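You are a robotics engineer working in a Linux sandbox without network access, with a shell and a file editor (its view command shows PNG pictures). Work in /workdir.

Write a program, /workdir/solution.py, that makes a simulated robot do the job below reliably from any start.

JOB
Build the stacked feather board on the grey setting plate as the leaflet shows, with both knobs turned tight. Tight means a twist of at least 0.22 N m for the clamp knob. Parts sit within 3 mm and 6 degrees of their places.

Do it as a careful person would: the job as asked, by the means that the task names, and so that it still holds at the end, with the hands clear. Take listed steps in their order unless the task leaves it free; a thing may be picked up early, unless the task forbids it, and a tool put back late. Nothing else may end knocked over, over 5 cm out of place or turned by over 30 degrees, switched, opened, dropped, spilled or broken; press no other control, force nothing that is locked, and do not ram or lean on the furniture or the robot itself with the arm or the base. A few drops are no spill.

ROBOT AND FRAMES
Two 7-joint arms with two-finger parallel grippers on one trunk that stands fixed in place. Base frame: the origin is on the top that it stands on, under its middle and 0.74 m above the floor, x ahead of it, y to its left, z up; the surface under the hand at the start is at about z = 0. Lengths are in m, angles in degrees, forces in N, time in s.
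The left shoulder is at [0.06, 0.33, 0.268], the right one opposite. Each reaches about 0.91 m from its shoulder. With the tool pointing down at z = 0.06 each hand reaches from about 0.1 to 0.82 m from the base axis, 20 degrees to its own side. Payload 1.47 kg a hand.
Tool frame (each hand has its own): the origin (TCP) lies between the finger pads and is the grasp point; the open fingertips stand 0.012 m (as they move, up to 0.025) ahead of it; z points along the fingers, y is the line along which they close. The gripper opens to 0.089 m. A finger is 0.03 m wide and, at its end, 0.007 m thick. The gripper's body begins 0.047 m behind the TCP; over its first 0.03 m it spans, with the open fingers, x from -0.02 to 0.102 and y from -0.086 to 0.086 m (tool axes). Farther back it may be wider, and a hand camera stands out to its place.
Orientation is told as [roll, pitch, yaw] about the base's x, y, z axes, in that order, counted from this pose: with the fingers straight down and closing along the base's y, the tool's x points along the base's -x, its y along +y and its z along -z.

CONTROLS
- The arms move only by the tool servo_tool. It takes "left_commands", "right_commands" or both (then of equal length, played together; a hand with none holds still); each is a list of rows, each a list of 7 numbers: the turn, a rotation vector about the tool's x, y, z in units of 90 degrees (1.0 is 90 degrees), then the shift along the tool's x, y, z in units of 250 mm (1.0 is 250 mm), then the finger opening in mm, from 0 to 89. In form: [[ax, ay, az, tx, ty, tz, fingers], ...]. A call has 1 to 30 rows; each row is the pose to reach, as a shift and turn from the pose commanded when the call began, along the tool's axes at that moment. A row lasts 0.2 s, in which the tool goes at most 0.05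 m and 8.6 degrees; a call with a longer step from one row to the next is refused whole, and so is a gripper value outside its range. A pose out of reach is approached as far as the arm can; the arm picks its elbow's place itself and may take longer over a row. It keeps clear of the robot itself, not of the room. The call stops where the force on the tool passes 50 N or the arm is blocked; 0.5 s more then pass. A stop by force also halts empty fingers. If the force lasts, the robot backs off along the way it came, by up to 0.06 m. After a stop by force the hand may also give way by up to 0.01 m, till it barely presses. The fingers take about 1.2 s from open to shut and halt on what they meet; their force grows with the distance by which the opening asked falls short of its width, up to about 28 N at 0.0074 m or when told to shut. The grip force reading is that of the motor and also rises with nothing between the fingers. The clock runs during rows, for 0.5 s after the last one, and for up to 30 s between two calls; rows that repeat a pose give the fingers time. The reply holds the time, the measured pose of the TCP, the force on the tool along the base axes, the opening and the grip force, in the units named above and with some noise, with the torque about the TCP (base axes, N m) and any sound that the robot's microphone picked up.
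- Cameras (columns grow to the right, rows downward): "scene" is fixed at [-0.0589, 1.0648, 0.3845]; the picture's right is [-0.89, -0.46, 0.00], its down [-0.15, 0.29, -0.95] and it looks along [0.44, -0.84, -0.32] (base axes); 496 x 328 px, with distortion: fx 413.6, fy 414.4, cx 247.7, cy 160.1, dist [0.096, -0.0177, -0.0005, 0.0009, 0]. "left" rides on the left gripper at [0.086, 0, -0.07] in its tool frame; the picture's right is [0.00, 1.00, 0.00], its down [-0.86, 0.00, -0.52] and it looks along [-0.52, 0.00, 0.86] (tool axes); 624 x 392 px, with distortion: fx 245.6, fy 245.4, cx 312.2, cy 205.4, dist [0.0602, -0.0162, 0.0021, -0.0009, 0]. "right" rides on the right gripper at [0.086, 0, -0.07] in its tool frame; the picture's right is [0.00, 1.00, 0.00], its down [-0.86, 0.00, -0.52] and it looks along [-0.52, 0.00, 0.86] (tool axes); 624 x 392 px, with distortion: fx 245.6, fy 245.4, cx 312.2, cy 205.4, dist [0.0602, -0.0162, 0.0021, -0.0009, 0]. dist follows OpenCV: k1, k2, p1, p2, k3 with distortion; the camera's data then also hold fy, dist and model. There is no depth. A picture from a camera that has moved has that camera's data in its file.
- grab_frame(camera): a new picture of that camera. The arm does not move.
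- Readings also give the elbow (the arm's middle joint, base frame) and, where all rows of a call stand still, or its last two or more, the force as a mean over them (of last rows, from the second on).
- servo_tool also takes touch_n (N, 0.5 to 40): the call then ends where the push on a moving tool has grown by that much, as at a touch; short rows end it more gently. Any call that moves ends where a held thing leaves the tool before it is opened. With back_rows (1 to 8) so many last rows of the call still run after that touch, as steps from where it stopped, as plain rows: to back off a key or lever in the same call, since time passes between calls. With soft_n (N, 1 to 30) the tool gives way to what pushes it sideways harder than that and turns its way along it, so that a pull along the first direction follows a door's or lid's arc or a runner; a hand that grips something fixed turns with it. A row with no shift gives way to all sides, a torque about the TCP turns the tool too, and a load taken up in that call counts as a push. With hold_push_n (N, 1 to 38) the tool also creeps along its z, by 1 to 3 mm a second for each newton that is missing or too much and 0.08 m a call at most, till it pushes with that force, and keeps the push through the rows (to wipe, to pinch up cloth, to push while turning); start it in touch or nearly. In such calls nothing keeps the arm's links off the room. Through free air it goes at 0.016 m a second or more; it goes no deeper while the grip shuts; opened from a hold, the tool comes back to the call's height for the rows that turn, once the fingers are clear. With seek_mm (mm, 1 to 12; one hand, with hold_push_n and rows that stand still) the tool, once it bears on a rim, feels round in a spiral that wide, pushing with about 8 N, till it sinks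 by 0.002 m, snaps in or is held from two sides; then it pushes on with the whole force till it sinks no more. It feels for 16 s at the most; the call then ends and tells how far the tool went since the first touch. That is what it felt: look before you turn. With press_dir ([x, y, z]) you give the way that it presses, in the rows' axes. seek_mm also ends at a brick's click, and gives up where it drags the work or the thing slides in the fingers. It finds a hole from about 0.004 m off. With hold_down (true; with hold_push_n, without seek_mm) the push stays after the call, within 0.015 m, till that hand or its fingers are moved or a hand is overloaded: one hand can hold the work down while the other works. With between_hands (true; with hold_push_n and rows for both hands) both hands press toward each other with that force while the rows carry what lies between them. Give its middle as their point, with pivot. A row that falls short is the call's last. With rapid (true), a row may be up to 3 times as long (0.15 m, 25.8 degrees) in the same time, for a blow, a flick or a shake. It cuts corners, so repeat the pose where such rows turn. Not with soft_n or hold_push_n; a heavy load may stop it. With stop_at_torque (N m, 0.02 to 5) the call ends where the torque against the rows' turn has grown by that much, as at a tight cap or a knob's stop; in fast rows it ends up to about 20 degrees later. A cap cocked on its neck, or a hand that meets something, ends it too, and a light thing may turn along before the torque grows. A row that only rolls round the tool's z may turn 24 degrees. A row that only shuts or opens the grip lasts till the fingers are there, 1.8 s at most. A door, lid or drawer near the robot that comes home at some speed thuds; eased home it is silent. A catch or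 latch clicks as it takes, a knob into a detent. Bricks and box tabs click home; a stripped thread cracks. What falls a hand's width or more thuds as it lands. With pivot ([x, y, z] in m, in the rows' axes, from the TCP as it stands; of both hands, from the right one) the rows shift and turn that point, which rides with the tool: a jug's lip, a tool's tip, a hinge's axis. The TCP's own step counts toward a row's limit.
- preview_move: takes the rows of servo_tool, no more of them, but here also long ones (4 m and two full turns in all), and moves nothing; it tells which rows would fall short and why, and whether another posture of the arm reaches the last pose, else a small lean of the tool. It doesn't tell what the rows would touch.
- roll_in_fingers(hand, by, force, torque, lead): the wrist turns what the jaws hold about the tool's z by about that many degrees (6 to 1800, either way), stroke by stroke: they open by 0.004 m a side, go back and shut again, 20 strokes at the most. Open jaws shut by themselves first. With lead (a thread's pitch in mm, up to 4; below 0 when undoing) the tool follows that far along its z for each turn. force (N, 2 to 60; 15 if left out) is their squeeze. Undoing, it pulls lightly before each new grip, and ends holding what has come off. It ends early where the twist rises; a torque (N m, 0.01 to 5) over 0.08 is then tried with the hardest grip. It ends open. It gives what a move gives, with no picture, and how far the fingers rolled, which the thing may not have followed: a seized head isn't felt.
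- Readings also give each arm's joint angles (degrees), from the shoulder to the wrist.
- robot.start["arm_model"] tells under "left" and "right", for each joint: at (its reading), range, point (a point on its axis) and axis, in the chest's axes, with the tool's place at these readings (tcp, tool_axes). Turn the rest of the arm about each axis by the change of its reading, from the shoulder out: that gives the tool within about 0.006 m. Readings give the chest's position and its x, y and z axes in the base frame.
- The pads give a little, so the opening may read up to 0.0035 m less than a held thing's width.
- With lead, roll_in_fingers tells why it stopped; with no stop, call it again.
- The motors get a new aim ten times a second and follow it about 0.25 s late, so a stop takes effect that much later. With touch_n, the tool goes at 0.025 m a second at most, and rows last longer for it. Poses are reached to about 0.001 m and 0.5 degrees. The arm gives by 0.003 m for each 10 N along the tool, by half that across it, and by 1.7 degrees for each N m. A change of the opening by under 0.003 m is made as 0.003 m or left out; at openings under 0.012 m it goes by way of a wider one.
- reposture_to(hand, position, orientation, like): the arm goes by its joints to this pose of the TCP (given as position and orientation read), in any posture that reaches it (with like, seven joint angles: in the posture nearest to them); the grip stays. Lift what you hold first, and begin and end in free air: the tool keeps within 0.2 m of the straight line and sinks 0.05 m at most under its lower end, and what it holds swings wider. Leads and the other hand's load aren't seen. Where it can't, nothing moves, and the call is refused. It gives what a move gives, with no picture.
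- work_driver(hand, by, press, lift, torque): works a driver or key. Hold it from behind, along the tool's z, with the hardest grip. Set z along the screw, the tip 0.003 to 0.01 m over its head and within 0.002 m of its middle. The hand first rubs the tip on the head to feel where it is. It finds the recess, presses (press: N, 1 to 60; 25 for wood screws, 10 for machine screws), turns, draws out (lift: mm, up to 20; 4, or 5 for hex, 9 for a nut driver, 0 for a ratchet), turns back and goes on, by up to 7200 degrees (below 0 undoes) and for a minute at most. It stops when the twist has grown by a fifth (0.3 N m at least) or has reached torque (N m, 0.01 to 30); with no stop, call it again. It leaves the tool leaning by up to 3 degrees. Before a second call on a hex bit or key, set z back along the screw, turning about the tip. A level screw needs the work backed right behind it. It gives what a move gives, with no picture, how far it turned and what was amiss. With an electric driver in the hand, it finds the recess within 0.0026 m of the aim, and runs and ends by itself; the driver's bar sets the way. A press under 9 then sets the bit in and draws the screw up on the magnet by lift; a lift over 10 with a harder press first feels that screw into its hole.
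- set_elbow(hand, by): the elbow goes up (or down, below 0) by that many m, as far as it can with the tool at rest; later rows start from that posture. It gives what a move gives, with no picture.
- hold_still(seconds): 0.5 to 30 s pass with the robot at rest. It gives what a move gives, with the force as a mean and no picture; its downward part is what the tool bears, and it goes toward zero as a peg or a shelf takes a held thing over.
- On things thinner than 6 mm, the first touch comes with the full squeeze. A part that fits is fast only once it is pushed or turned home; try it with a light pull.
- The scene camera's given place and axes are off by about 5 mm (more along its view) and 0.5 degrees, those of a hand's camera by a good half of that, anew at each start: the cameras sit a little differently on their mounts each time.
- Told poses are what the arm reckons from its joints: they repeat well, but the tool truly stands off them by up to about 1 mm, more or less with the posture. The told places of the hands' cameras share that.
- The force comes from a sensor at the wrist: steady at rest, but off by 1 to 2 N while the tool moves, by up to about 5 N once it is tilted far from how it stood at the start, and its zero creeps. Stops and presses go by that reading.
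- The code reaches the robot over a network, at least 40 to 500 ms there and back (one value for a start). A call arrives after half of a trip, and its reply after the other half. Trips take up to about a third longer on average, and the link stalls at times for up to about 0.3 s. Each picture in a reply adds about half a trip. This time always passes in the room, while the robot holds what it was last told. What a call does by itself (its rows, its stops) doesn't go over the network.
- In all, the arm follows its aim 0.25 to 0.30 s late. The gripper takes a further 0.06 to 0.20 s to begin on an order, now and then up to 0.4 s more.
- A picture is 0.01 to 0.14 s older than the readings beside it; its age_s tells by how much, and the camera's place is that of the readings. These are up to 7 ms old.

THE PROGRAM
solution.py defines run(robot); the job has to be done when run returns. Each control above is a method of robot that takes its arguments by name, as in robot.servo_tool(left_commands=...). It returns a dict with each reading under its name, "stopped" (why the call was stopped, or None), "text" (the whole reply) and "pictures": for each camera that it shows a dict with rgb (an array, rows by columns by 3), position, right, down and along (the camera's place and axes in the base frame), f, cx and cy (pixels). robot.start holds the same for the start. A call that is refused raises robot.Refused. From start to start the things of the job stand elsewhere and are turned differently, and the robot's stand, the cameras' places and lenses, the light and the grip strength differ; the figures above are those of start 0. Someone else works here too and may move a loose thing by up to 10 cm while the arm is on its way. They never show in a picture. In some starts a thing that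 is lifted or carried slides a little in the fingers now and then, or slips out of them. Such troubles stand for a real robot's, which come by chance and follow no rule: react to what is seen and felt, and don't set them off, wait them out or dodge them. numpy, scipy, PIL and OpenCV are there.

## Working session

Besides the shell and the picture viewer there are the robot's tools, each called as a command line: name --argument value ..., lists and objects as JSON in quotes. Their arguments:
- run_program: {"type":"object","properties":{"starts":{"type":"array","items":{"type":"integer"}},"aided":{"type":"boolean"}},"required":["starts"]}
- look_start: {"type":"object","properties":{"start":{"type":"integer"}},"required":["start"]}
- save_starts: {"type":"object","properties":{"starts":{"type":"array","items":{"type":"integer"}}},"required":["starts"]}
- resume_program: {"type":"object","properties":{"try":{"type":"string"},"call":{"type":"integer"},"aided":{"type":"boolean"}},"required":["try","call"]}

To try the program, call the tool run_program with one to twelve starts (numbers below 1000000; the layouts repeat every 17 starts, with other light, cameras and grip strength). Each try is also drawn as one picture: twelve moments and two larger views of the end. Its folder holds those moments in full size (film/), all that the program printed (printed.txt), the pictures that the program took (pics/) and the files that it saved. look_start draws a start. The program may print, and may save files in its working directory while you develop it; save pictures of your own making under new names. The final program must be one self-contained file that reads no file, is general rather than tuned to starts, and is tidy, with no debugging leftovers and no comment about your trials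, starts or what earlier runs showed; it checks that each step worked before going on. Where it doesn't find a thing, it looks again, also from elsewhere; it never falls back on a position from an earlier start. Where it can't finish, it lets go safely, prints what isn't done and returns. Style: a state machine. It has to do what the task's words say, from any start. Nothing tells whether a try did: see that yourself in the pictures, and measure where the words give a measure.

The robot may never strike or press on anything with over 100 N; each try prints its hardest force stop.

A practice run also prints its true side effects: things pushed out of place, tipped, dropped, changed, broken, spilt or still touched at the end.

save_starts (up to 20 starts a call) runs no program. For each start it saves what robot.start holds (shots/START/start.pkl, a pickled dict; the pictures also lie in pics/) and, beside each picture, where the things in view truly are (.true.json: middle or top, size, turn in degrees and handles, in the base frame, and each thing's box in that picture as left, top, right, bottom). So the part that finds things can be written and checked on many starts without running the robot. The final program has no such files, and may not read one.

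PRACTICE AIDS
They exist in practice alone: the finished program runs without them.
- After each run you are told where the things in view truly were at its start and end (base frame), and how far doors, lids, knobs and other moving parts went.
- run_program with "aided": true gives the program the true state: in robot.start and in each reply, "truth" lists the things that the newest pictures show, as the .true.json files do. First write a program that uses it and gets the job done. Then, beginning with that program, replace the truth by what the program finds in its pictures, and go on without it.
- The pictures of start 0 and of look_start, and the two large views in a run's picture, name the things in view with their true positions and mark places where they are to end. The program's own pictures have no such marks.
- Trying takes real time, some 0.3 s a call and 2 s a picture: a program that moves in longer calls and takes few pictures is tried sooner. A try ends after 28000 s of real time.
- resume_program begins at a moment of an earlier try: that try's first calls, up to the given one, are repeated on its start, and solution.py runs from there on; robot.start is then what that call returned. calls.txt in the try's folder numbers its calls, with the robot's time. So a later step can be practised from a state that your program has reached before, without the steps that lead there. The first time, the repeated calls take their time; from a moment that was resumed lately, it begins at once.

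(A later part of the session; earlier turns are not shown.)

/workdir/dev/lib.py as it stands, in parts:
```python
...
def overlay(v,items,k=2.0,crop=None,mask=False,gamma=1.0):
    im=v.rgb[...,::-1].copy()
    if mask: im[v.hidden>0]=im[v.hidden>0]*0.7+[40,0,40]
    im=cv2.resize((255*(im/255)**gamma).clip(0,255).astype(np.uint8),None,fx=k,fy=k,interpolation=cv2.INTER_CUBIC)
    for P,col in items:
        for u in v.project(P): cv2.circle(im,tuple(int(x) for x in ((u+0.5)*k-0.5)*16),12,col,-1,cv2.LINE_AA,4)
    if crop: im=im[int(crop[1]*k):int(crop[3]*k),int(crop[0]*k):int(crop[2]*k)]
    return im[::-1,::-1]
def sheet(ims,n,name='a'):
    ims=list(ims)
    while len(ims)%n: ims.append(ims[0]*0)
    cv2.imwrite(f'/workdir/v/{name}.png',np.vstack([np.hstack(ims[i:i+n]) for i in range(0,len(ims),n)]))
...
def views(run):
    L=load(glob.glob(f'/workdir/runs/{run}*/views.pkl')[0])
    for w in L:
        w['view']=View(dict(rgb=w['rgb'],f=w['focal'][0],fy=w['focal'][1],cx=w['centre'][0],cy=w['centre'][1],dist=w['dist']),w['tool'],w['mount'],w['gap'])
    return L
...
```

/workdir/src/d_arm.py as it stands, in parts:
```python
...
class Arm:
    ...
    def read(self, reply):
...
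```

```bash
cd /workdir; sed -n 1,320p src/g_job.py
```

```text
# ------------------------------------------------------------------ the job

Step = collections.namedtuple("Step", "shape tier x")
STEPS = [Step(BAR, 0, 0),
         Step(BODY, 0, 0), *[Step(FEATHER, 0, x) for x in POCKET_X], *[Step(SPACER, 0, x) for x in STUD_X],
         Step(BODY, 1, 0), *[Step(FEATHER, 1, x) for x in POCKET_X], *[Step(KNOB, 1, x) for x in STUD_X]]
TIER_Z = (9 * MM, 56 * MM)
STROKE, PITCH, TIGHT = 216, 1.25 * MM, 0.38  # a knob's turn per grip (degrees), its thread, its final twist (N m)
MOST_FAULTS = 40

# How a part goes in: the heights over its seat (m) at which it enters and at which it is let go, the
# push (N) that tells of a miss, and the offsets (mm) at which it is tried.
Fitting = collections.namedtuple("Fitting", "mouth let_go force offsets")
FITTINGS = {
    BAR: Fitting(0.009, 0.0065, 2, [(0, y) for y in (0, 0, 0.5, -0.5, 1, -1)]),
    BODY: Fitting(None, 0.0005, 6, [(x, 0) for x in (0, 0.9, -0.9, 1.8, -1.8)]),
    FEATHER: Fitting(0.016, 0.0005, 2.5, [(0, 0), (0, 0), (0.7, 0), (-0.7, 0), (0, 0.7), (0, -0.7)]),
    SPACER: Fitting(None, 0.0005, 6, [(0, 0)] * 3),
    KNOB: Fitting(None, 0.014, 6, [(0, 0), (1, 0), (-1, 0), (0, 1), (0, -1)]),
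}

# Which arm takes which part in which hold, and where to; step is None when it is only put elsewhere.
Plan = collections.namedtuple("Plan", "arm part hold pick place target step")


class Job:
    """The state machine. Each state is a method that returns the next one; a Fault leads to `recover`."""

    def __init__(self, robot):
        self.robot = robot
        self.arms = [Arm(robot, "left"), Arm(robot, "right")]
        self.crew, self.views, self.parked = [], [], set()
        self.plate = self.bench = self.plan = self.in_hand = self.sighted = None
        self.placed, self.slack, self.hints = {}, set(), []
        self.failed, self.faults, self.attempt = collections.Counter(), 0, 0

    def run(self, state):
        while state:
            debug_state(self, state)  #dbg
            try:
                state = state()
            except (Fault, self.robot.Refused) as fault:
                print(f"{state.__name__}: {fault}")
                self.faults += 1
                if self.plan:
                    arm, part, hold = self.plan[:3]
                    self.failed[part, arm] += 1
                    self.failed[part, arm, hold] += 3 if isinstance(fault, OutOfReach) else 1
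                state = self.recover if self.bench and self.faults < MOST_FAULTS else self.give_up

    # ---- where things belong

    @property
    def step(self):
        return next((step for step in STEPS if step not in self.placed or step in self.slack), None)

    def seat(self, step):
        """The pose in which a step's part belongs, from the measured poses of the parts under it."""
        def under(other):
            return self.placed[other].pose if other in self.placed else self.seat(other)

        if step.shape is BAR:
            return self.plate @ GROOVE
        if step.shape is FEATHER:
            return under(Step(BODY, step.tier, 0)) @ flat(step.x * MM, -49.15 * MM, 3 * MM)
        on_body = 0 if step.shape is BODY else BODY.height
        return under(STEPS[0]) @ flat(step.x * MM, 0, TIER_Z[step.tier] + on_body)

    def mouth(self, step):
        """How high over its seat a step's part enters: the rim of its pocket, or the tips of the studs."""
        return FITTINGS[step.shape].mouth or GROOVE[2, 3] + STUD_TOP - self.seat(step)[2, 3]

    def finished_boxes(self):
        return [box for step in STEPS for box in Part(step.shape, self.seat(step)).boxes()]

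    def askew(self):
        """Whether the top body has to be squared up before the next part goes on."""
        step = Step(BODY, self.step.tier, 0)
        if step not in self.placed or self.failed[step] >= 4 or Step(KNOB, 1, STUD_X[0]) in self.placed:
            return False
        slots = apply(inv(self.seat(step)) @ self.placed[step].pose, lift([(x, 0) for x in STUD_X], 0))
        return np.abs(slots[:, 1]).max() > (0.003 if self.step.shape is FEATHER else 0.0012)

    def build_in(self, step, part):
        if step not in self.placed:
            self.bench.loose.remove(part)
            self.bench.built.append(part)
            self.placed[step] = part

    def lose(self, part, where):
        """Forgets where a part is, and notes where to look for it."""
        for parts in (self.bench.loose, self.bench.built):
            parts[:] = [other for other in parts if other is not part]
        self.placed = {step: other for step, other in self.placed.items() if other is not part}
        self.hints.append(where[:2, 3])

    def holding(self):
        return abs(self.plan.arm.gap - self.plan.hold.width) < 4

    def check_grip(self):
        if not self.holding():
            raise Fault(f"the {self.plan.part.shape.name} is not between the fingers")

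    # ---- getting about

    def planner(self, arm, but=None, others_parked=True, more=()):
        if self.bench:
            boxes = self.bench.boxes(but)
        else:
            boxes = [block(0, 0, 0, 3000, 3000, 200), block(980, 0, 0, 1000, 3000, 480)]
        for other in self.arms:
            if other is not arm:
                boxes = boxes + other.chain.column(65) + [TRUNK]
                if not others_parked:
                    T, links = other.chain.balls(other.joints)
                    boxes += [(pose(ball[:3]), np.zeros(3), ball[3])
                              for ball in [*links, *carried(T, hand_balls(89))] if ball[3] > 0.012]
        return Planner(arm.chain, boxes + list(more))

    def travel(self, arm, joints, goal, make_room=True):
        """Takes an arm by its joints to a posture, after parking the other one."""
        for other in self.arms:
            if make_room and other is not arm and other not in self.parked:
                self.park(other)
        balls, held = hand_balls(round(arm.opening)), None
        if self.in_hand is not None and arm is self.plan.arm:
            held = self.plan.part
            balls = np.vstack([balls, load_balls(held.shape, self.in_hand)])
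        stops = self.planner(arm, held, others_parked=False).route(arm.joints, joints, balls)
        if stops is None:
            raise OutOfReach(f"the {arm.hand} arm has no clear route")
        self.parked.discard(arm)
        for stop in stops[:-1]:
            arm.reposture(stop, arm.chain.forward(stop)[0])
        arm.reposture(joints, goal)

    def park(self, arm):
        bearing = np.copysign(52, arm.chain.base[1])
        goal = flat(*arm.chain.base, 0.3, bearing) @ flat(0.42, 0, 0, 180) @ DOWN
        self.travel(arm, arm.chain.posture(goal, 0), goal, make_room=False)
        self.parked.add(arm)

    def look_from(self, arm, x, y, z, yaw):
        """A view from this place, or None where the arm cannot get there."""
        goal = flat(x, y, z, yaw) @ DOWN
        planner = self.planner(arm)
        joints = planner.stance(goal)[0] if planner.hand_gap(goal, hand_balls(89)) > 0.01 else None
        if joints is None:
            return None
        try:
            self.travel(arm, joints, goal)
        except OutOfReach:
            return None
        return arm.look()

    def look_at(self, place, arm, turns=(0, 40, -40, 90, -90, 180), height=0.13):
        """A view of a place on the table from the first side that the arm can get to, or None."""
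        for turn in turns:
            stand = flat(*place, height, yaw_of(arm.aim @ DOWN) + turn) @ flat(-0.02, 0)
            if view := self.look_from(arm, *stand[:3, 3], yaw_of(stand)):
                return view
        return None

    # ---- making plans

    def toll(self, part, arm, hold):
        """What speaks against a hold: its awkwardness, and how often it or this arm has failed with the part."""
        return hold.cost + self.failed[part, arm, hold] + 0.5 * self.failed[part, arm]

    def placings(self, arm, step):
        """For each hold with which the arm can fit the step's part: hold, reach and target."""
        planner, seat, found = self.planner(arm), self.seat(step), []
        wrist = -arm.chain.wrist_sense * STROKE / 2 if step.shape is KNOB else 0
        known = {}
        for hold in FITTING_HOLDS[step.shape]:
            options = []
            for turn in range(0, 360, 36 if step.shape is KNOB else step.shape.period or 30):
                target = seat @ flat(0, 0, 0, turn)
                goal = raised(target, FITTINGS[step.shape].let_go) @ hold.frame
                key = (goal.round(5) + 0.0).tobytes()
                if key not in known:
                    known[key] = planner.reach(goal, hold.width + 6, 0.0015)
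                if known[key]:
                    options.append((abs(known[key].joints[6] - wrist), turn, known[key], target))
            if options:
                found.append((hold, *min(options)[2:]))
        return found

    def fitting_plan(self, step, parts, placings, strained):
        """The best way to take one of the parts straight to its seat, or None."""
        plans = []
        for part, arm in itertools.product(parts, placings):
            planner = self.planner(arm, part)
            for hold, place, target in placings[arm]:
                pick = self.failed[part, arm, hold] < 3 and planner.reach(part.pose @ hold.frame, hold.opening)
                if pick and pick.strained <= strained:
                    cost = (self.toll(part, arm, hold) + (arm in self.parked) + max(0, 1 - pick.gap / 0.01)
                            + 1.5 * place.strained + abs(pick.joints[6] - place.joints[6]) / 500)
                    plans.append((cost, Plan(arm, part, hold, pick, place, target, step)))
        return min(plans, key=lambda pair: pair[0])[1] if plans else None

    def picks(self, part, strained, more=()):
        """The ways to lift a part off the table, the handiest first: arm, hold and reach."""
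        planners = {arm: self.planner(arm, part, more=more) for arm in self.crew}
        for arm, hold in sorted(itertools.product(self.crew, SHIFTING_HOLDS[part.shape]),
                                key=lambda pair: self.toll(part, *pair)):
            pick = self.failed[part, arm, hold] < 3 and planners[arm].reach(part.pose @ hold.frame, hold.opening)
            if pick and pick.strained <= strained:
                yield arm, hold, pick

    def shifting_plan(self, part, fitters, strained):
        """A way to put the part where one of the pairs of arm and hold can take it with ease, or None."""
        def easy(arm, hold, least):
            reach = planners[arm].reach(target @ hold.frame, hold.opening, least)
            return reach if reach and not reach.strained else None

        picks = sorted(itertools.islice(self.picks(part, strained), 8),
                       key=lambda way: self.toll(part, *way[:2]) + 3 * max(0, 1 - way[2].gap / 0.012))
        planners = {arm: self.planner(arm, part, more=self.finished_boxes()) for arm in self.crew}
        for spot, yaw in itertools.product(self.bench.free_spots(part)[:120:3] if picks else (), range(0, 360, 30)):
            target = flat(*spot, yaw)
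            if any(easy(arm, hold, 0.01) for arm, hold in fitters):
                for arm, hold, pick in picks:
                    if place := easy(arm, hold, 0.003):
                        return Plan(arm, part, hold, pick, place, target, None)
        return None

    def clearing_plan(self):
        """A way to shift a part that would be hard to get at once the board stands on the plate, or None."""
        for part, strained in itertools.product(self.bench.loose, (False, True)):
            if (part.shape is not BAR and sum(self.failed[part, arm] for arm in self.crew) < 4
                    and not any(self.picks(part, strained, self.finished_boxes()))):
                fitters = [(arm, FITTING_HOLDS[part.shape][0]) for arm in self.crew[:1]]
                if plan := self.shifting_plan(part, fitters, strained):
                    return plan
        return None

    def go_down_on(self, step, T, holds, wrist):
        """Brings open fingers down around a part that is built in, as if it lay at T."""
        part, options = self.placed[step], []
        for arm, hold in itertools.product(self.crew, holds):
            reach = self.failed[part, arm, hold] < 3 and self.planner(arm, part).reach(T @ hold.frame, hold.opening)
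            if reach:
                cost = (self.toll(part, arm, hold) + (arm in self.parked) + 2 * reach.strained
                        + abs(reach.joints[6] - arm.chain.wrist_sense * wrist) / 90)
                options.append((cost, Plan(arm, part, hold, reach, reach, T, step)))
        if not options:
            raise Fault(f"the {part.shape.name} on the board cannot be reached")
        self.plan = min(options, key=lambda pair: pair[0])[1]
        arm, _, hold, reach = self.plan[:4]
        self.travel(arm, reach.joints, reach.hover)
        arm.set_fingers(hold.opening)
        arm.glide(raised(reach.goal, 0.025))
        if arm.feel(reach.goal, 3):
            raise Fault(f"the fingers met something beside the {part.shape.name}")

    # ---- states: getting to know the bench

    def seek_plate(self):
        left, right = self.arms
        for arm, y, yaw in ((left, 0.17, 0), (left, 0.5, 0), (left, 0.3, 90), (right, -0.2, -20), (left, 0.62, 90)):
            view = self.look_from(arm, 0.3, y, 0.26, yaw)
            self.plate = find_plate([view]) if view else None
            if self.plate is not None:
                self.views.append((arm, view))
                return self.survey
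        raise Fault("the setting plate is not in sight")

    def survey(self):
        """Each arm that reaches the plate looks over its side of the bench and checks its camera on the plate."""
        x, y = self.plate[:2, 3]
        crew = [arm for arm in self.arms if norm(arm.chain.base - (x, y)) < 0.7]
        stations = [(y + dy, np.copysign(90, dy)) for dy in (0.3, 0.13, 0.01, -0.1, -0.27, -0.44)]
        for arm in crew:
            views = [self.look_from(arm, 0.34, station, 0.26, yaw) for station, yaw in stations
                     if arm is min(crew, key=lambda other: abs(other.chain.base[1] - station))]
            self.views += [(arm, view) for view in views if view]
            views = [self.look_from(arm, x + dx, y + dy, z, yaw) for dx, dy, z, yaw in (
                (0, -0.05, 0.2, -90), (0.03, 0, 0.15, 180), (0, 0.04, 0.17, 90), (0.03, -0.02, 0.2, 20),
                (0.02, -0.16, 0.18, 90))]
            views = [view for view in views if view] + [view for owner, view in self.views
                                                        if owner is arm and apart(view.camera, self.plate) < 0.3]
            mount, plate, match = calibrate(views, self.plate)
            pickle.dump([dict(rgb=v.rgb.astype(np.uint8), f=v.focal[0], fy=v.focal[1], cx=v.centre[0], cy=v.centre[1], dist=v.dist, tool=v.tool, mount=v.mount.copy()) for v in views], open(f"cal_{arm.hand}.pkl", "wb"))  #dbg
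            print("calibrated", arm.hand, len(views), mount[:3, 3] / MM, plate[:2, 3] / MM, "%.2f %.2f" % (yaw_of(plate), match))  #dbg
            if match > 0.7:
                arm.mount[:], self.plate = mount, plate
                self.crew.append(arm)
        pickle.dump([dict(rgb=v.rgb.astype(np.uint8), f=v.focal[0], fy=v.focal[1], cx=v.centre[0], cy=v.centre[1], dist=v.dist, tool=v.tool, mount=v.mount.copy()) for _, v in self.views], open("survey.pkl", "wb"))  #dbg
        if not self.crew:
            raise Fault("the setting plate cannot be measured")
        self.bench = Bench([view for _, view in self.views], self.plate)
        print(dict(collections.Counter(part.shape.name for part in self.bench.loose)))  #dbg
        return self.choose

    def search(self):
        """Looks where parts went missing, then over the whole bench, till one for the next step turns up."""
        shape, y = self.step.shape, self.plate[1, 3]
        stations = [(*place, yaw) for place in self.hints[:-4:-1] for yaw in (180, 90, -90)]
        stations += [(x, y + dy, yaw) for x, yaw in ((0.44, 0), (0.3, 180)) for dy in (-0.36, -0.12, 0.12, 0.36)]
        for x, y, yaw in stations:
            for arm in sorted(self.crew, key=lambda arm: abs(arm.chain.base[1] - y)):
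                if view := self.look_from(arm, x, y, 0.22, yaw):
                    self.bench.update(view, ahead_of(view), 0.25)
                    debug_save(self, view, "search")  #dbg
                    break
            if any(part.shape is shape for part in self.bench.loose):
                return self.choose
        print(f"No {shape.name} is to be found.")
        return self.give_up

    # ---- states: fetching a part

    def choose(self):
        """Picks the part, the arm and the hold for the next step, or for a part that has to be shifted first."""
        step, self.plan = self.step, None
        if step is None:
            return self.finish
```

```bash
cd /workdir; sed -n 320,610p src/g_job.py
```

```text
            return self.finish
        if step in self.slack:
            return self.regain_knob
        if self.askew():
            return self.square_up
        parts = [part for part in self.bench.loose if part.shape is step.shape]
        if not parts:
            return self.search
        self.plan = None if self.placed else self.clearing_plan()
        placings = {arm: self.placings(arm, step) for arm in self.crew}
        fitters = [(arm, hold) for arm in self.crew for hold, _, _ in placings[arm]]
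        for strained in (False, True):
            self.plan = self.plan or self.fitting_plan(step, parts, placings, strained)
            for part in parts:
                self.plan = self.plan or self.shifting_plan(part, fitters, strained)
        if not self.plan:
            for part in parts:
                self.lose(part, part.pose)
            self.faults += 8
            raise Fault(f"no {step.shape.name} can be reached")
        return self.approach

    def approach(self):
        """Looks at the part from above; it or its neighbours may have been moved since they were last seen."""
        arm, part, hold, pick = self.plan[:4]
        print("  ", self.plan.step and self.plan.step[1:], part.shape.name, (part.pose[:2, 3] / MM).round(), arm.hand, pick.joints.round(), "gap", round(pick.gap / MM), "lean", round(tilt_of(hold.frame)), "strained" * int(pick.strained), "place strained" * int(self.plan.place.strained))  #dbg
        self.travel(arm, pick.joints, pick.hover)
        arm.set_fingers(hold.opening)
        view = arm.look()
        debug_save(self, view, "approach", held=part.pose, shape=part.shape.name)  #dbg
        if part not in self.bench.update(view, part.pose[:2, 3]):
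            self.lose(part, part.pose)
            raise Fault(f"the {part.shape.name} is not where it was")
        if not self.planner(arm, part).reach(part.pose @ hold.frame, hold.opening, 0.001):
            raise Fault(f"there is no room to take the {part.shape.name} this way")
        return self.take

    def take(self):
        """Goes down, makes sure from close by that the part is still there, grips and lifts it."""
        arm, part, hold, pick = self.plan[:4]
        goal = part.pose @ hold.frame
        if not arm.can_glide(goal):
            raise OutOfReach(f"the {part.shape.name} is out of reach this way")
        arm.glide(raised(goal, arm.aim[2, 3] - goal[2, 3]))
        arm.glide(raised(goal, 0.03))
        view = arm.look()
        close = self.bench.refit(view, part, (2, 2, 0, 0, 0, 2 if part.shape.period else 0))
        d = inv(part.pose) @ close.pose; print("   close", d[:2, 3] / MM, "%.1f" % yaw_of(d), "%.2f %.2f" % close[1:])  #dbg
        debug_save(self, view, "close", held=close.pose, shape=part.shape.name)  #dbg
        if close.seen > 0.3 and (close.match < 0.35 or apart(close.pose, part.pose) > 0.003):
            raise Fault(f"the {part.shape.name} has been moved")
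        if arm.feel(goal, 4):
            raise Fault(f"the fingers met something beside the {part.shape.name}")
        arm.set_fingers(0)
        print("   gap %.1f" % arm.gap, (arm.pose[:3, 3] - goal[:3, 3]) / MM)  #dbg
        self.check_grip()
        self.in_hand = inv(raised(goal, arm.pose[2, 3] - goal[2, 3])) @ part.pose
        arm.rise(pick.hover[2, 3])
        return self.carry

    def carry(self):
        arm, place = self.plan.arm, self.plan.place
        self.check_grip()
        self.travel(arm, place.joints, place.hover)
        self.check_grip()
        self.attempt = 0
        return self.line_up if self.plan.step else self.set_down

    def set_down(self):
        """Puts the held part on the table."""
        arm, part, hold, _, place, target, _ = self.plan
        goal = target @ inv(self.in_hand)
        arm.glide(raised(goal, 0.045))
        arm.feel(goal, 3)
        print("   set down", (arm.pose[:3, 3] - goal[:3, 3]) / MM, bool(arm.stopped))  #dbg
        arm.set_fingers(hold.opening)
        part.pose, self.in_hand = target, None
        arm.rise(place.hover[2, 3])
        view = self.look_at(target[:2, 3], arm) or arm.look()
        debug_save(self, view, "down", held=part.pose, shape=part.shape.name)  #dbg
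        self.bench.update(view, target[:2, 3])
        return self.choose

    # ---- states: fitting a part

    def line_up(self):
        """Holds the part over its seat and measures both in one picture."""
        arm, part, _, _, _, target, step = self.plan
        if self.attempt == len(FITTINGS[part.shape].offsets):
            raise Fault(f"the {part.shape.name} does not go in")
        over = raised(target, self.mouth(step) + 0.012) @ inv(self.in_hand)
        if self.attempt:
            arm.glide(over)
        elif arm.feel(over, 4):
            raise Fault(f"the {part.shape.name} met something above its seat")
        self.check_grip()
        view = arm.look()
        part.pose = view.tool @ self.in_hand
        base = self.placed[Step(BODY, step.tier, 0)] if step.shape is FEATHER else self.bench.plate
        found = self.bench.refit(view, base, (2, 2, 1.5, 0, 0, 1) if step.shape is FEATHER else (1, 1, 1, 0, 0, 0.2))
        d = inv(base.pose) @ found.pose; print("   base", d[:3, 3] / MM, "%.1f" % yaw_of(d), "%.2f %.2f" % found[1:], end="")  #dbg
        guess, seen = raised(part.pose, found.pose[2, 3] - base.pose[2, 3]), self.bench.masked(view, part)
        held = fit([(seen, edges) for edges in silhouette(view, part.shape, guess)], guess,
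                   (2, 1, 0, 0, 0, 0), (7, 5, 3, 2.5), inv(self.in_hand))
        d = self.in_hand @ inv(guess) @ held.pose @ inv(self.in_hand); print("   held", d[:2, 3] / MM, "%.2f %.2f" % held[1:], end="")  #dbg
        debug_save(self, view, "lineup", held=held.pose, base=found.pose)  #dbg
        if has_slid(seen, part.shape, self.in_hand) and self.failed[part] < 3:
            self.failed[part] += 1
            raise Fault(f"the {part.shape.name} has slid in the fingers")
        self.sighted = found.pose @ inv(base.pose) @ target @ inv(guess) @ part.pose
        self.in_hand = self.in_hand @ inv(guess) @ held.pose
        return self.enter

    def enter(self):
        """Tries the part's leading end in the mouth of its seat, with a light touch; the bar goes in end first."""
        arm, part, hold, _, _, _, step = self.plan
        fitting = FITTINGS[part.shape]
        side = np.sign(hold.frame[0, 3]) * (part.shape is BAR)
        lead = np.array([0.095 * side, 0.0065 * (part.shape is FEATHER), 0])
        dip = pose(lead * 0.98, (0, 2 * side, 0)) @ inv(pose(lead)) if side else np.eye(4)
        mouth = self.sighted @ flat(*np.array(fitting.offsets[self.attempt]) * MM, self.mouth(step))
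        goal, point = mouth @ dip @ inv(self.in_hand), apply(self.in_hand, lead)
        arm.settle(raised(goal, 0.0018), point, 0.25 * MM)
        before = arm.force  #dbg
        touched = arm.feel(raised(arm.aim, -0.006), fitting.force, 0.0013)
        print("   enter", fitting.offsets[self.attempt], arm.miss(goal, point) / MM, arm.force - before, touched)  #dbg
        if part.shape is BAR and not touched:
            arm.glide(arm.aim @ self.in_hand @ flat(side * 0.0023, 0) @ inv(self.in_hand), 0.001)
            touched = arm.feel(mouth @ flat(side * 0.0003, 0, -0.0022) @ inv(self.in_hand), 5, 0.001)
            print("   level", touched, arm.force - before)  #dbg
        if part.shape is SPACER and touched:
            arm.servo([arm.aim] * 2, hold_push_n=6, seek_mm=4)
            print(arm.text[-300:])  #dbg
            touched = arm.pose[2, 3] > goal[2, 3] - 0.003
        self.attempt += 1
        return self.line_up if touched else self.start_thread if part.shape is KNOB else self.lower

    def lower(self):
        arm, part, hold, _, place, _, _ = self.plan
        goal = raised(self.sighted, FITTINGS[part.shape].let_go) @ inv(self.in_hand)
        arm.feel(raised(arm.aim, goal[2, 3] - arm.pose[2, 3]), 6)
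        print("   lowered", (arm.pose[:3, 3] - goal[:3, 3]) / MM, arm.force, bool(arm.stopped)) if arm.stopped else 0  #dbg
        self.check_grip()
        if arm.pose[2, 3] > goal[2, 3] + 0.0025:
            raise Fault(f"the {part.shape.name} stops short of its seat")
        arm.set_fingers(hold.width + 6)
        self.in_hand = None
        self.build_in(self.step, part)
        arm.glide(raised(arm.aim, 0.02), 0.01)
        arm.rise(place.hover[2, 3])
        return self.check

    def square_up(self):
        """Shuts the jaws on the back rail of the top body, which draws it to the middle of its slots."""
        step = Step(BODY, self.step.tier, 0)
        self.failed[step] += 1
        self.go_down_on(step, self.seat(step), [hold for hold in FITTING_HOLDS[BODY] if hold.frame[1, 3] > 0], 0)
        arm, _, hold, reach = self.plan[:4]
        arm.settle(reach.goal, np.zeros(3), 0.3 * MM)
        arm.set_fingers(0)
        print("   squared", arm.hand, arm.gap, arm.force)  #dbg
        arm.set_fingers(hold.width + 8)
        arm.rise(reach.hover[2, 3])
        return self.check

    def check(self):
        """Sees whether the part lies in its seat, and where the body under it has got to."""
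        arm, part, _, _, _, _, step = self.plan
        view = arm.look()
        plate = self.bench.refit(view, self.bench.plate, (1.5, 1.5, 1.5, 0, 0, 0.4))
        view.tool = self.plate @ inv(plate.pose) @ view.tool
        for other in dict.fromkeys([Step(BODY, step.tier, 0), step] if step.shape is not BAR else [step]):
            if other == step:
                part.pose = self.seat(step)
            found = self.bench.refit(view, self.placed[other], (2, 2, 0, 0, 0, 2 if other.shape.period > 90 else 0))
            d = inv(self.seat(other)) @ found.pose; print("   check", other.shape.name, d[:2, 3] / MM, "%.1f" % yaw_of(d), "%.2f %.2f" % found[1:], end="")  #dbg
            self.placed[other].pose = found.pose
        print()  #dbg
        debug_save(self, view, "check", held=part.pose, shape=part.shape.name)  #dbg
        return self.choose

    # ---- states: turning a knob

    def start_thread(self):
        """Sets the knob on the thread and turns it on a little."""
        arm, part, hold, _, _, _, step = self.plan
        if not arm.feel(raised(arm.aim, -0.008), 3, 0.002):
            raise Fault("the knob does not meet its thread")
        print("   knob z %.1f" % ((arm.pose @ self.in_hand)[2, 3] / MM), arm.joints)  #dbg
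        arm.twist((arm.pose @ self.in_hand)[:2, 3], STROKE / 2, 8, PITCH)
        self.check_grip()
        part.pose, self.in_hand = arm.pose @ self.in_hand, None
        self.build_in(step, part)
        self.slack.add(step)
        arm.set_fingers(hold.opening)
        return self.find_axis

    def regain_knob(self):
        self.go_down_on(self.step, self.placed[self.step].pose, FITTING_HOLDS[KNOB], 0)
        return self.find_axis

    def find_axis(self):
        """Sees the knob's brass ring from two sides and centres the open hand on it."""
        arm, part = self.plan[:2]
        views = [arm.look()]
        arm.roll(-STROKE / 2)
        views.append(arm.look())
        found = fit([(view, KNOB_RING) for view in views], part.pose, (2, 2, 2, 0, 0, 0), (9, 7, 5, 3, 2))
        print("   axis", (found.pose[:3, 3] - part.pose[:3, 3]) / MM, found.pose[:3, 3] / MM, "%.2f" % found.match)  #dbg
        debug_save(self, views[0], "axis", held=found.pose)  #dbg
        if found.match < 0.3:
            raise Fault("the knob is not seen on its stud")
        part.pose = found.pose
        arm.settle(pose(found.pose[:3, 3] - apply(arm.aim, inv(self.plan.hold.frame)[:3, 3])) @ arm.aim,
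                   np.zeros(3), 0.25 * MM)
        self.attempt = 0
        return self.screw

    def screw(self):
        """One stroke on the knob, which ends early where the twist grows."""
        arm, part, hold = self.plan[:3]
        self.attempt += 1
        if self.attempt > 16:
            raise Fault("the knob does not get tight")
        idle, start = arm.moment[2], arm.aim
        arm.set_fingers(0)
        self.check_grip()
        force = arm.force  #dbg
        arm.twist(arm.aim[:2, 3], STROKE, 8, PITCH, stop_at_torque=0.12)
        print("   stroke", arm.force - force, "%.2f" % arm.moment[2], round(arm.joints[6]), bool(arm.stopped)) if arm.stopped or self.attempt == 2 else 0  #dbg
        for _ in range(10 if arm.stopped else 0):
            arm.twist(arm.aim[:2, 3], 4, 1.5, 0)
            print("   %.2f" % (arm.moment[2] - idle), end="")  #dbg
            if arm.moment[2] - idle > TIGHT:
                self.slack.remove(self.plan.step)
                break
        part.pose = arm.aim @ inv(hold.frame)
        arm.set_fingers(hold.opening)
        if self.plan.step in self.slack:
            arm.roll(-36 * round((yaw_of(start) - yaw_of(arm.aim) + 18) % 360 / 36 - 0.5))
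            return self.screw
        print("  z %.1f" % (part.pose[2, 3] / MM))  #dbg
        arm.rise(self.plan.place.hover[2, 3])
        return self.check

    # ---- states: when something has gone wrong, and the end

    def recover(self):
        """Brings the hand up and looks; a part that it still holds is put back where it came from."""
        if not self.plan:
            return self.choose
        arm, part, hold, pick = self.plan[:4]
        debug_look(self, arm, "recover")  #dbg
        if self.in_hand is not None and not self.holding():
            self.lose(part, arm.pose)
            self.in_hand = None
        if self.in_hand is None and arm.opening < hold.width:
            arm.set_fingers(min(max(arm.gap + 10, hold.opening), 89))
        arm.rise(HOVER)
        if self.in_hand is None:
            self.bench.update(arm.look(), arm.pose[:2, 3], 0.16)
            return self.choose
        self.plan = self.plan._replace(place=pick, target=pick.goal @ inv(hold.frame), step=None)
        return self.carry

    def give_up(self):
        """Sets down what is still held, draws the hand clear and says what is left to do."""
        with contextlib.suppress(Fault, self.robot.Refused):
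            if self.plan:
                arm = self.plan.arm
                if self.in_hand is not None and self.holding():
                    arm.feel(raised(arm.aim, -(arm.pose @ self.in_hand)[2, 3]), 3)
                arm.set_fingers(min(arm.gap + 12, 89))
                arm.rise(HOVER)
        print("Not done:", ", ".join(step.shape.name for step in STEPS if step not in self.placed or step in self.slack))

    def finish(self):
        for arm in self.crew:
            if arm not in self.parked:
                self.park(arm)
        print("The feather board is built.")


def run(robot):
    job = Job(robot)
    job.run(job.seek_plate)
```

```bash
cd /workdir; ls runs | tr '\n' ' '; ls runs/026_start2 | tr '\n' ' '; ./fl 026_start2; ./fl 027_start8; cat > dev/x3.py <<'E'
exec(open('/workdir/dev/lib.py').read())
for run in ('026_start2','027_start8'):
    L=views(run)
    seen=set()
    for w in L:
        for t in w['truth'] or []:
            if t.get('tilt',0)>10:
                k=(t['name'],tuple(np.round(t['centre'],3)))
                if k not in seen:
                    seen.add(k); print(run,w['tag'],w['call'],t)
E
OMP_NUM_THREADS=1 python dev/x3.py | cut -c1-420
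```

```text
002_start6 003_start0 004_start0 005_start9 006_start9 007_start0 007_start8 008_start1 008_start2 008_start3 008_start4 008_start5 008_start6 008_start7 008_start8 009_start10 009_start11 009_start12 009_start13 009_start14 009_start15 009_start16 009_start9 010_start0 011_start0 012_start0 013_start0 014_start0 015_start0 016_start0 017_start0 018_start0 019_start0 020_start0 021_start0 022_start0 023_start0 024_start0 025_start1 025_start2 025_start3 026_start0 026_start1 026_start12 026_start2 026_start4 026_start9 027_start10 027_start11 027_start12 027_start13 027_start14 027_start15 027_start16 027_start5 027_start6 027_start7 027_start8 028_start13 cal_left.pkl calls.txt film film.png log.txt pics printed.txt solution.py state_102.pkl state_111.pkl state_122.pkl state_131.pkl state_142.pkl state_144.pkl state_148.pkl state_152.pkl state_164.pkl state_166.pkl state_174.pkl state_177.pkl state_180.pkl state_191.pkl state_200.pkl state_211.pkl state_215.pkl state_227.pkl state_237.pkl state_248.pkl state_25.pkl state_253.pkl state_257.pkl state_262.pkl state_265.pkl state_269.pkl state_286.pkl state_297.pkl state_313.pkl state_328.pkl state_339.pkl state_348.pkl state_366.pkl state_377.pkl state_392.pkl state_408.pkl state_41.pkl state_419.pkl state_434.pkl state_450.pkl state_461.pkl state_473.pkl state_489.pkl state_500.pkl state_513.pkl state_52.pkl state_69.pkl state_80.pkl state_91.pkl survey.pkl views.pkl == 026_start2
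  2x line_up: the feather has slid in the fingers
  1x set_down: the left hand was stopped (the held thing left the tool
  1x approach: the feather is not where it was
  2x carry: the left arm was stopped (the held thing left the tool
  1x lower: the feather stops short of its seat
  1x No feather is to be found.
  1x Not done: feather, feather, feather, knob, knob
== 027_start8
  1x take: the body has been moved
  1x line_up: the feather has slid in the fingers
  1x carry: the left arm was stopped (the held thing left the tool
  37x approach: the feather is not where it was
  1x Not done: feather, feather, knob, knob
026_start2 recover 149 {'name': 'feather', 'centre': [0.601, -0.048, 0.008], 'size': [0.032, 0.049, 0.016], 'yaw': 58.0, 'tilt': 90, 'foot_top_z': [-0.014, 0.031]}
026_start2 recover 212 {'name': 'feather', 'centre': [0.385, 0.21, 0.008], 'size': [0.032, 0.049, 0.016], 'yaw': 179.0, 'tilt': 90, 'foot_top_z': [-0.014, 0.031]}
026_start2 recover 266 {'name': 'feather', 'centre': [0.528, 0.266, 0.006], 'size': [0.032, 0.049, 0.016], 'yaw': -67.0, 'tilt': 90, 'foot_top_z': [-0.02, 0.032]}
027_start8 recover 324 {'name': 'feather', 'centre': [0.161, -0.096, 0.006], 'size': [0.032, 0.049, 0.016], 'yaw': 135.0, 'tilt': 90, 'foot_top_z': [-0.02, 0.032]}
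```

```bash
cd /workdir; cat > dev/x3.py <<'E'
exec(open('/workdir/dev/lib.py').read())
ims=[]
for run in ('026_start2','027_start8'):
    L=views(run)
    for w in L:
        if w['tag'] in('recover','search') and any(t.get('tilt',0)>10 for t in w['truth'] or []):
            print(run,w['tag'],w['call'],w['tool'][:3,3])
            if (run,w['call']) in (('026_start2',149),('026_start2',212),('026_start2',266),('027_start8',324)):
                P=np.array([t['centre'] for t in w['truth'] if t.get('tilt',0)>10])
                ims.append(np.ascontiguousarray(overlay(w['view'],[(P,(0,0,255))],1.5)))
sheet(ims,2)
E
OMP_NUM_THREADS=1 python dev/x3.py | head -40
```

```text
026_start2 recover 149 [ 0.546 -0.011  0.075]
026_start2 recover 167 [0.277 0.373 0.078]
026_start2 recover 178 [0.492 0.293 0.17 ]
026_start2 recover 212 [0.373 0.185 0.217]
026_start2 recover 263 [0.276 0.31  0.053]
026_start2 recover 266 [0.519 0.194 0.17 ]
026_start2 search 515 [0.52  0.194 0.22 ]
026_start2 search 517 [0.519 0.194 0.221]
026_start2 search 519 [0.519 0.194 0.221]
026_start2 search 521 [0.374 0.186 0.22 ]
026_start2 search 523 [0.374 0.186 0.22 ]
026_start2 search 525 [0.374 0.186 0.22 ]
026_start2 search 527 [0.509 0.312 0.22 ]
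026_start2 search 529 [0.509 0.312 0.22 ]
026_start2 search 531 [0.509 0.312 0.22 ]
026_start2 search 533 [0.44  0.009 0.22 ]
026_start2 search 535 [0.44  0.249 0.22 ]
026_start2 search 538 [0.44 0.49 0.22]
026_start2 search 540 [0.441 0.729 0.22 ]
026_start2 search 543 [0.301 0.01  0.22 ]
026_start2 search 545 [0.3   0.249 0.22 ]
026_start2 search 547 [0.3   0.489 0.22 ]
026_start2 search 549 [0.299 0.73  0.22 ]
027_start8 recover 324 [0.209 0.015 0.17 ]
027_start8 recover 404 [ 0.169 -0.436  0.17 ]
027_start8 search 408 [ 0.175 -0.43   0.22 ]
027_start8 recover 412 [ 0.17  -0.436  0.17 ]
027_start8 search 416 [ 0.175 -0.43   0.22 ]
027_start8 recover 420 [ 0.17  -0.436  0.17 ]
027_start8 search 424 [ 0.175 -0.43   0.22 ]
027_start8 recover 428 [ 0.169 -0.436  0.17 ]
027_start8 search 432 [ 0.174 -0.43   0.22 ]
027_start8 recover 436 [ 0.169 -0.436  0.17 ]
027_start8 search 440 [ 0.175 -0.43   0.22 ]
027_start8 recover 444 [ 0.17  -0.436  0.17 ]
027_start8 search 448 [ 0.175 -0.43   0.22 ]
027_start8 recover 452 [ 0.169 -0.436  0.17 ]
027_start8 search 456 [ 0.175 -0.43   0.22 ]
027_start8 recover 460 [ 0.169 -0.435  0.17 ]
027_start8 search 464 [ 0.175 -0.43   0.219]
```

View /workdir/v/a.png

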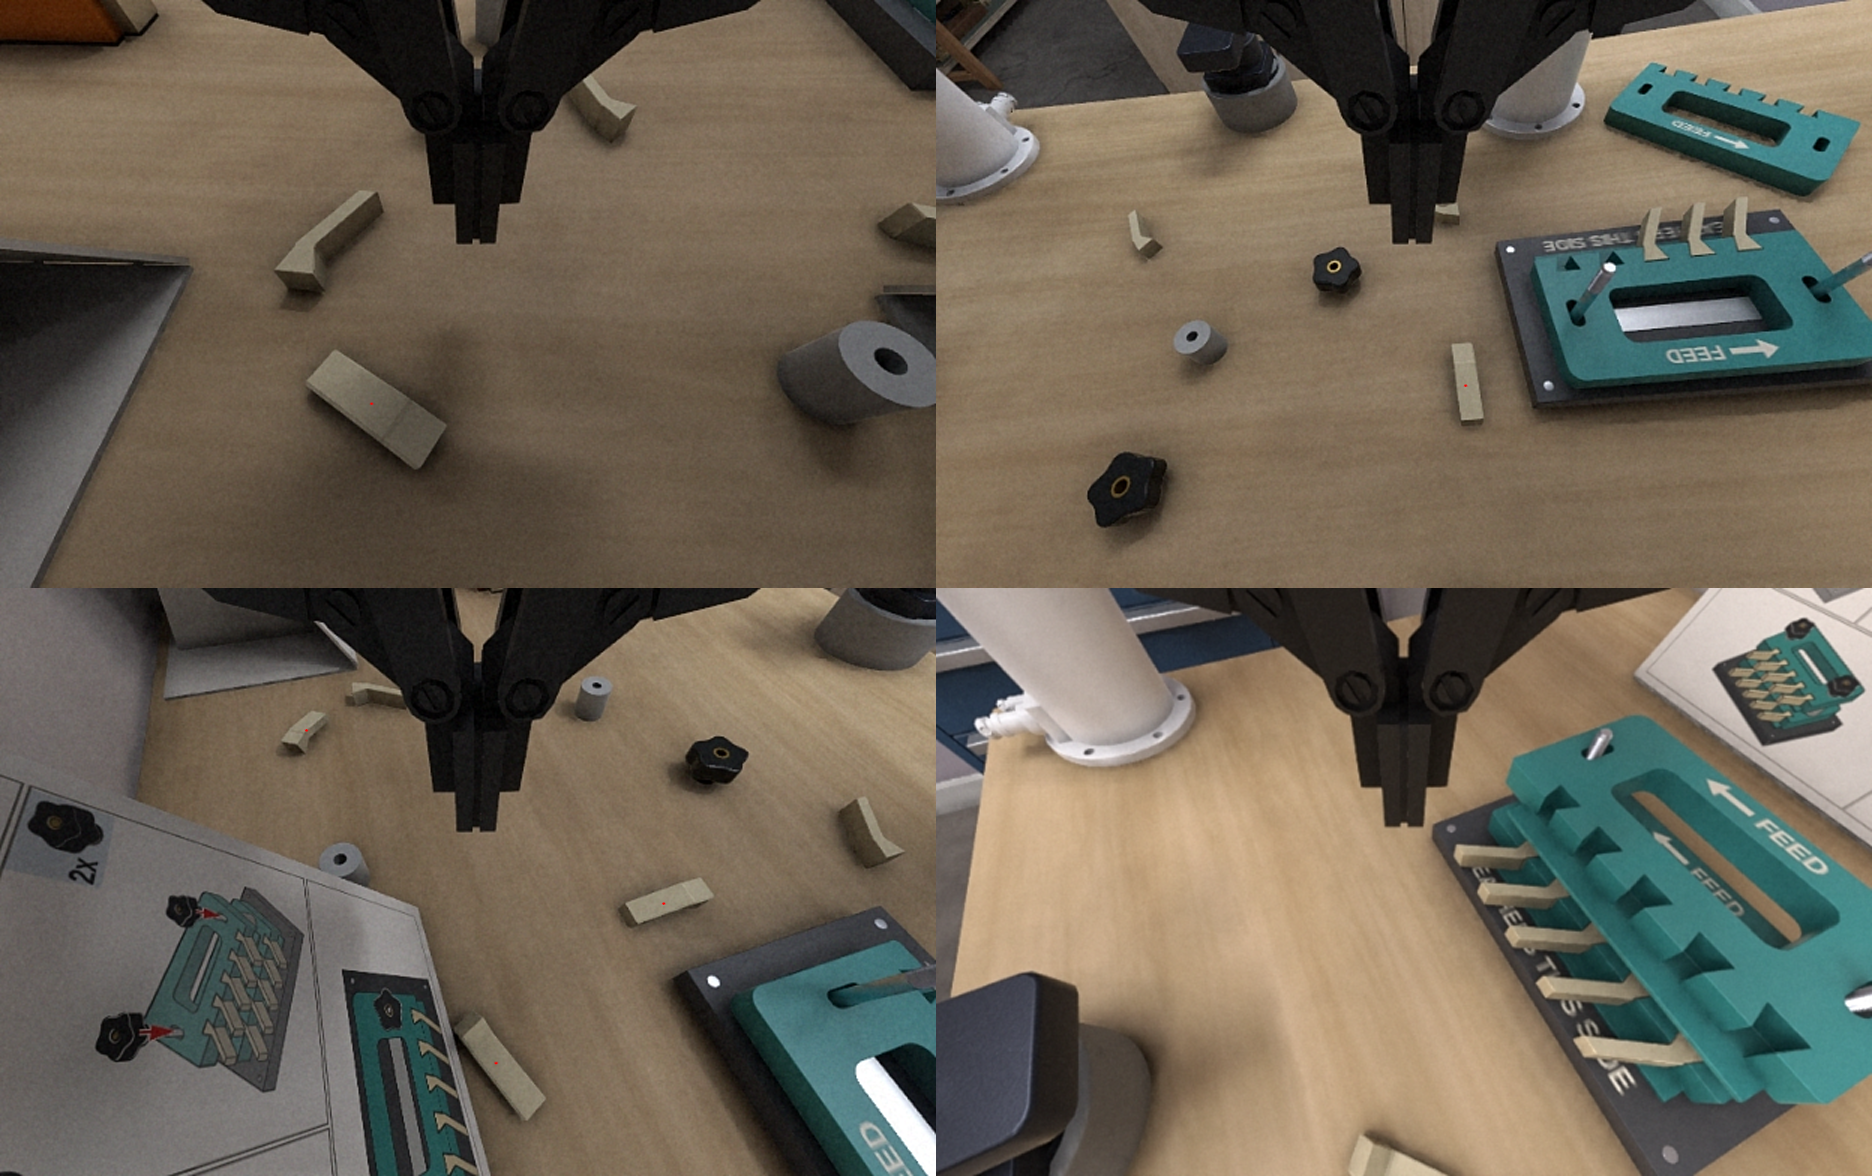

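```bash
cd /workdir; cat dev/e1.py; cut -c1-420 runs/028_start13/log.txt | head -50; ./fl 027_start6; ./fl 027_start13; ./fl 027_start12; ./fl 027_start16
```

```text
def exp(self):
    arm, place = self.plan.arm, self.plan.place
    print(place.joints, place.hover[:3,3], place.goal[:3,3], [a.joints for a in self.arms])
    def pv(T):
        t=self.robot.preview_move(**arm.rows([T]))['text']; print('PV', T[:3,3], t[:700])
    pv(place.hover); pv(place.goal)
    try:
        self.plan.arm.servo([arm.chain.forward(j)[0] for j in np.linspace(arm.joints, place.joints, 25)[1:]])
    except Fault as e: print(e)
    print(arm.text[:600]); print(arm.pose[:3,3], arm.joints)
    try: arm.glide(place.hover); arm.glide(raised(place.goal,0.04))
    except Fault as e: print(e)
    print(arm.text[:600]); print(arm.pose[:3,3], arm.joints)
    raise SystemExit
Job.exp=exp
[ 74.03  29.7    0.    86.17   0.    64.13 103.42] [0.23 0.26 0.17] [0.23 0.26 0.05] [array([-49.2, -11.3,  -2.7, 117.1,  -0.4,  74.3,   0.3]), array([ 31.2, -17.3,   0.9, 144.7,   0.4,  52.6,  85.8])]
PV [0.23 0.26 0.17] right hand would fall short: row 1 (row 1: the arm would meet the other arm; short by 0.012 m and 1.0 degrees; no clear posture reaches the last pose from here; it does with the tool turned by [-4.0, 14.0, 0.0] degrees about the base axes)
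PV [0.23 0.26 0.05] every row is in reach
out of reach, approached as far as the arm can: row 24 (row 24: the arm would meet the other arm; short by 0.008 m and 0.0 degrees)
right joints allow a turn about the tool's z of: [70.0, -160.0]
chest position: [0.0, 0.0, 0.268]
chest axes: [[1.0, 0.0001, 0.0], [-0.0001, 1.0, 0.0], [0.0, 0.0, 1.0]]
the right hand fell short
t: 335.1
left_position: [0.3183, 0.6606, 0.2998]
left_orientation: [0.0, -0.2, -127.9]
left_ft_force: [0.1, -0.1, 0.0]
left_moment: [0.01, 0.01, 0.0]
left_opening: 0.0275
left_finger_force: 0.0
left_joint angles: [-49.7, -11.4, -2.1, 117.1, -0.5, 74.4, 0.4]
left_elbow: [0.0539, 0.326, 0.566]
right_position: [0.2337, 0.2501, 0.1709]
right_orientation: [0.0, 0.0, 150.1]
right_ft_force: [0.3, 0.0, 0.1]
right_moment: [-0.02, 0.04, -0.02]
right_opening: 0.0079
right_finger_force: 27.9
right_joint angles: [58.9, 30.2, 18.5, 86.9, -10.2, 64.5, 109.4]
right_elbow: [0.1438, -0.1581, 0.4958]
right hand 
[0.23 0.25 0.17] [ 58.9  30.2  18.5  86.9 -10.2  64.5 109.4]
ght hand out of reach, approached as far as the arm can: row 1 (row 1: the arm would meet the other arm; short by 0.008 m and 1.0 degrees)
right joints allow a turn about the tool's z of: [70.0, -160.0]
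chest position: [0.0, 0.0, 0.268]
chest axes: [[1.0, 0.0, 0.0], [0.0, 1.0, 0.0], [0.0, 0.0, 1.0]]
the right hand fell short
t: 336.3
left_position: [0.3183, 0.6607, 0.2998]
left_orientation: [0.0, -0.2, -127.9]
left_ft_force: [0.1, 0.0, 0.0]
left_moment: [0.0, 0.01, 0.0]
left_opening: 0.0275
left_finger_force: 0.1
left_joint angles: [-49.7, -11.3, -2.1, 117.1, -0.5, 74.4, 0.4]
left_elbow: [0.0551, 0.3271, 0.5659]
right_position: [0.2333, 0.2505, 0.1714]
right_orientation: [0.0, 0.0, 150.1]
right_ft_force: [0.0, 0.0, 0.1]
right_moment: [-0.01, -0.01, -0.01]
right_opening: 0.0079
right_finger_force: 27.6
right_joint angles: [59.0, 30.2, 18.5, 86.9, -10.2, 64.6, 109.4]
right_elbow: [0.1438, -0.1581, 0.4958]
right hand
== 027_start6
  1x line_up: the feather has slid in the fingers
  37x carry: the right arm cannot go there (it found no way there; nothing moved)
  1x take: the right hand was stopped (the held thing left the tool
  1x recover: the right hand was stopped (the held thing left the tool
  1x Not done: feather, feather, feather, feather, spacer, spacer, body, feather, feather, feather, feather, feather, knob, knob
== 027_start13
  1x carry: the left arm cannot go there (it found no way there; nothing moved)
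  38x carry: the right arm cannot go there (it found no way there; nothing moved)
  1x take: the feather has been moved
  1x Not done: feather, feather, feather, feather, spacer, spacer, body, feather, feather, feather, feather, feather, knob, knob
== 027_start12
  1x line_up: the mitre bar does not go in
  2x carry: the right arm cannot go there (it found no way there; nothing moved)
  1x take: the feather is out of reach this way
  6x approach: the left arm has no clear route
  4x carry: the left arm has no clear route
  1x carry: the right arm was stopped (the held thing left the tool
  1x The feather board is built.
== 027_start16
  1x line_up: the mitre bar has slid in the fingers
  2x lower: the feather stops short of its seat
  2x take: the feather is out of reach this way
  6x take: the fingers met something beside the feather
  1x The feather board is built.
```

```bash
cd /workdir; grep -h -B1 "has slid" runs/02[567]*/log.txt | grep -v "^--" | sed 's/  */ /g; s/.*slide/slide/' | paste - - | cut -c1-120; echo; cat dev/testplan.py
```

```text
slide [ 2.98 -1.06 -1.35] 5.4 0.68	line_up: the spacer has slid in the fingers
slide [ 4.83 0.42 -5.27] 3.2 0.77	line_up: the feather has slid in the fingers
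slide [ 5.82 0.33 -7.65] 4.6 0.72	line_up: the feather has slid in the fingers
slide [ 3.59 0.43 -4.57] 2.7 0.75	line_up: the feather has slid in the fingers
slide [ 2.15 0.36 -3.42] 0.7 0.72	line_up: the spacer has slid in the fingers
slide [ 2.96 0.24 -4.14] 0.9 0.71	line_up: the spacer has slid in the fingers
slide [ 6.13 0.46 -7.87] 4.8 0.73	line_up: the feather has slid in the fingers
slide [ 6.62 0.56 -8.77] 5.4 0.76	line_up: the feather has slid in the fingers
slide [-0.24 -1.09 -3.19] 3.0 1.00	line_up: the mitre bar has slid in the fingers
slide [-0.22 -1.01 -3.31] 2.9 0.98	line_up: the mitre bar has slid in the fingers
slide [-0.92 0.27 -3.84] 3.0 0.95	line_up: the mitre bar has slid in the fingers
slide [ 5.34 -1.27 -6.21] 2.9 0.51	line_up: the feather has slid in the fingers
slide [-0.28 0.21 3.74] 1.7 0.92	line_up: the feather has slid in the fingers

# dry run of the planning over the 17 layouts
from lib import *
from multiprocessing import Pool
def debug_state(*a): pass
def one(s):
    t0=time.time(); d,arms,truth=survey(s); b=load(f'bench{s}.pkl'); out=[]
    class R(Fake): Refused=KeyError
    j=Job(R(d['start'])); j.plate=b['plate']; j.bench=B=Bench.__new__(Bench)
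    B.plate=Part(PLATE,j.plate); B.cells=grid((0,-0.9),(0.85,1.1),0,LEAFLET.grain); B.bare=b['bare']; B.fixtures=b['fixtures']; B.loose=[Part(SN[n],T) for n,T in b['loose']]; B.built=[]
    j.crew=[a for a in j.arms if norm(a.chain.base-j.plate[:2,3])<0.7]; line=''; worst=0
    for _ in range(40):
        t1=time.time()
        try: st=j.choose()
        except Fault as e: out.append(f'   {e} {[h.round(3) for h in j.hints]}'); break
        worst=max(worst,time.time()-t1)
        if st==j.finish: break
        if st!=j.approach: out.append(f'   {st.__name__}'); break
        p=j.plan; j.parked={a for a in j.arms if a is not p.arm}
        line+=(p.arm.hand[0] if p.step else p.arm.hand[0].upper())+'!'*int(p.pick.strained)+"'"*int(p.place.strained)
        if not p.step: out.append(f'   shift {p.part.shape.name} {p.part.pose[:2,3]} -> {p.target[:2,3]} lean {tilt_of(p.hold.frame):.0f} gap {p.pick.gap*1000:.0f}')
        p.part.pose=p.target
        if p.step: j.build_in(p.step,p.part)
    return s,line,out,time.time()-t0,worst,j.plate[1,3]
if __name__=='__main__':
    with Pool(2) as p:
        for s,line,out,t,w,y in p.imap(one,[int(a) for a in sys.argv[1:] if a!='-v'] or range(17)):
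            print(s,'y%.2f'%y,line,round(t),round(w)); [print(o) for o in out if '-v' in sys.argv or 'shift' not in o]
```

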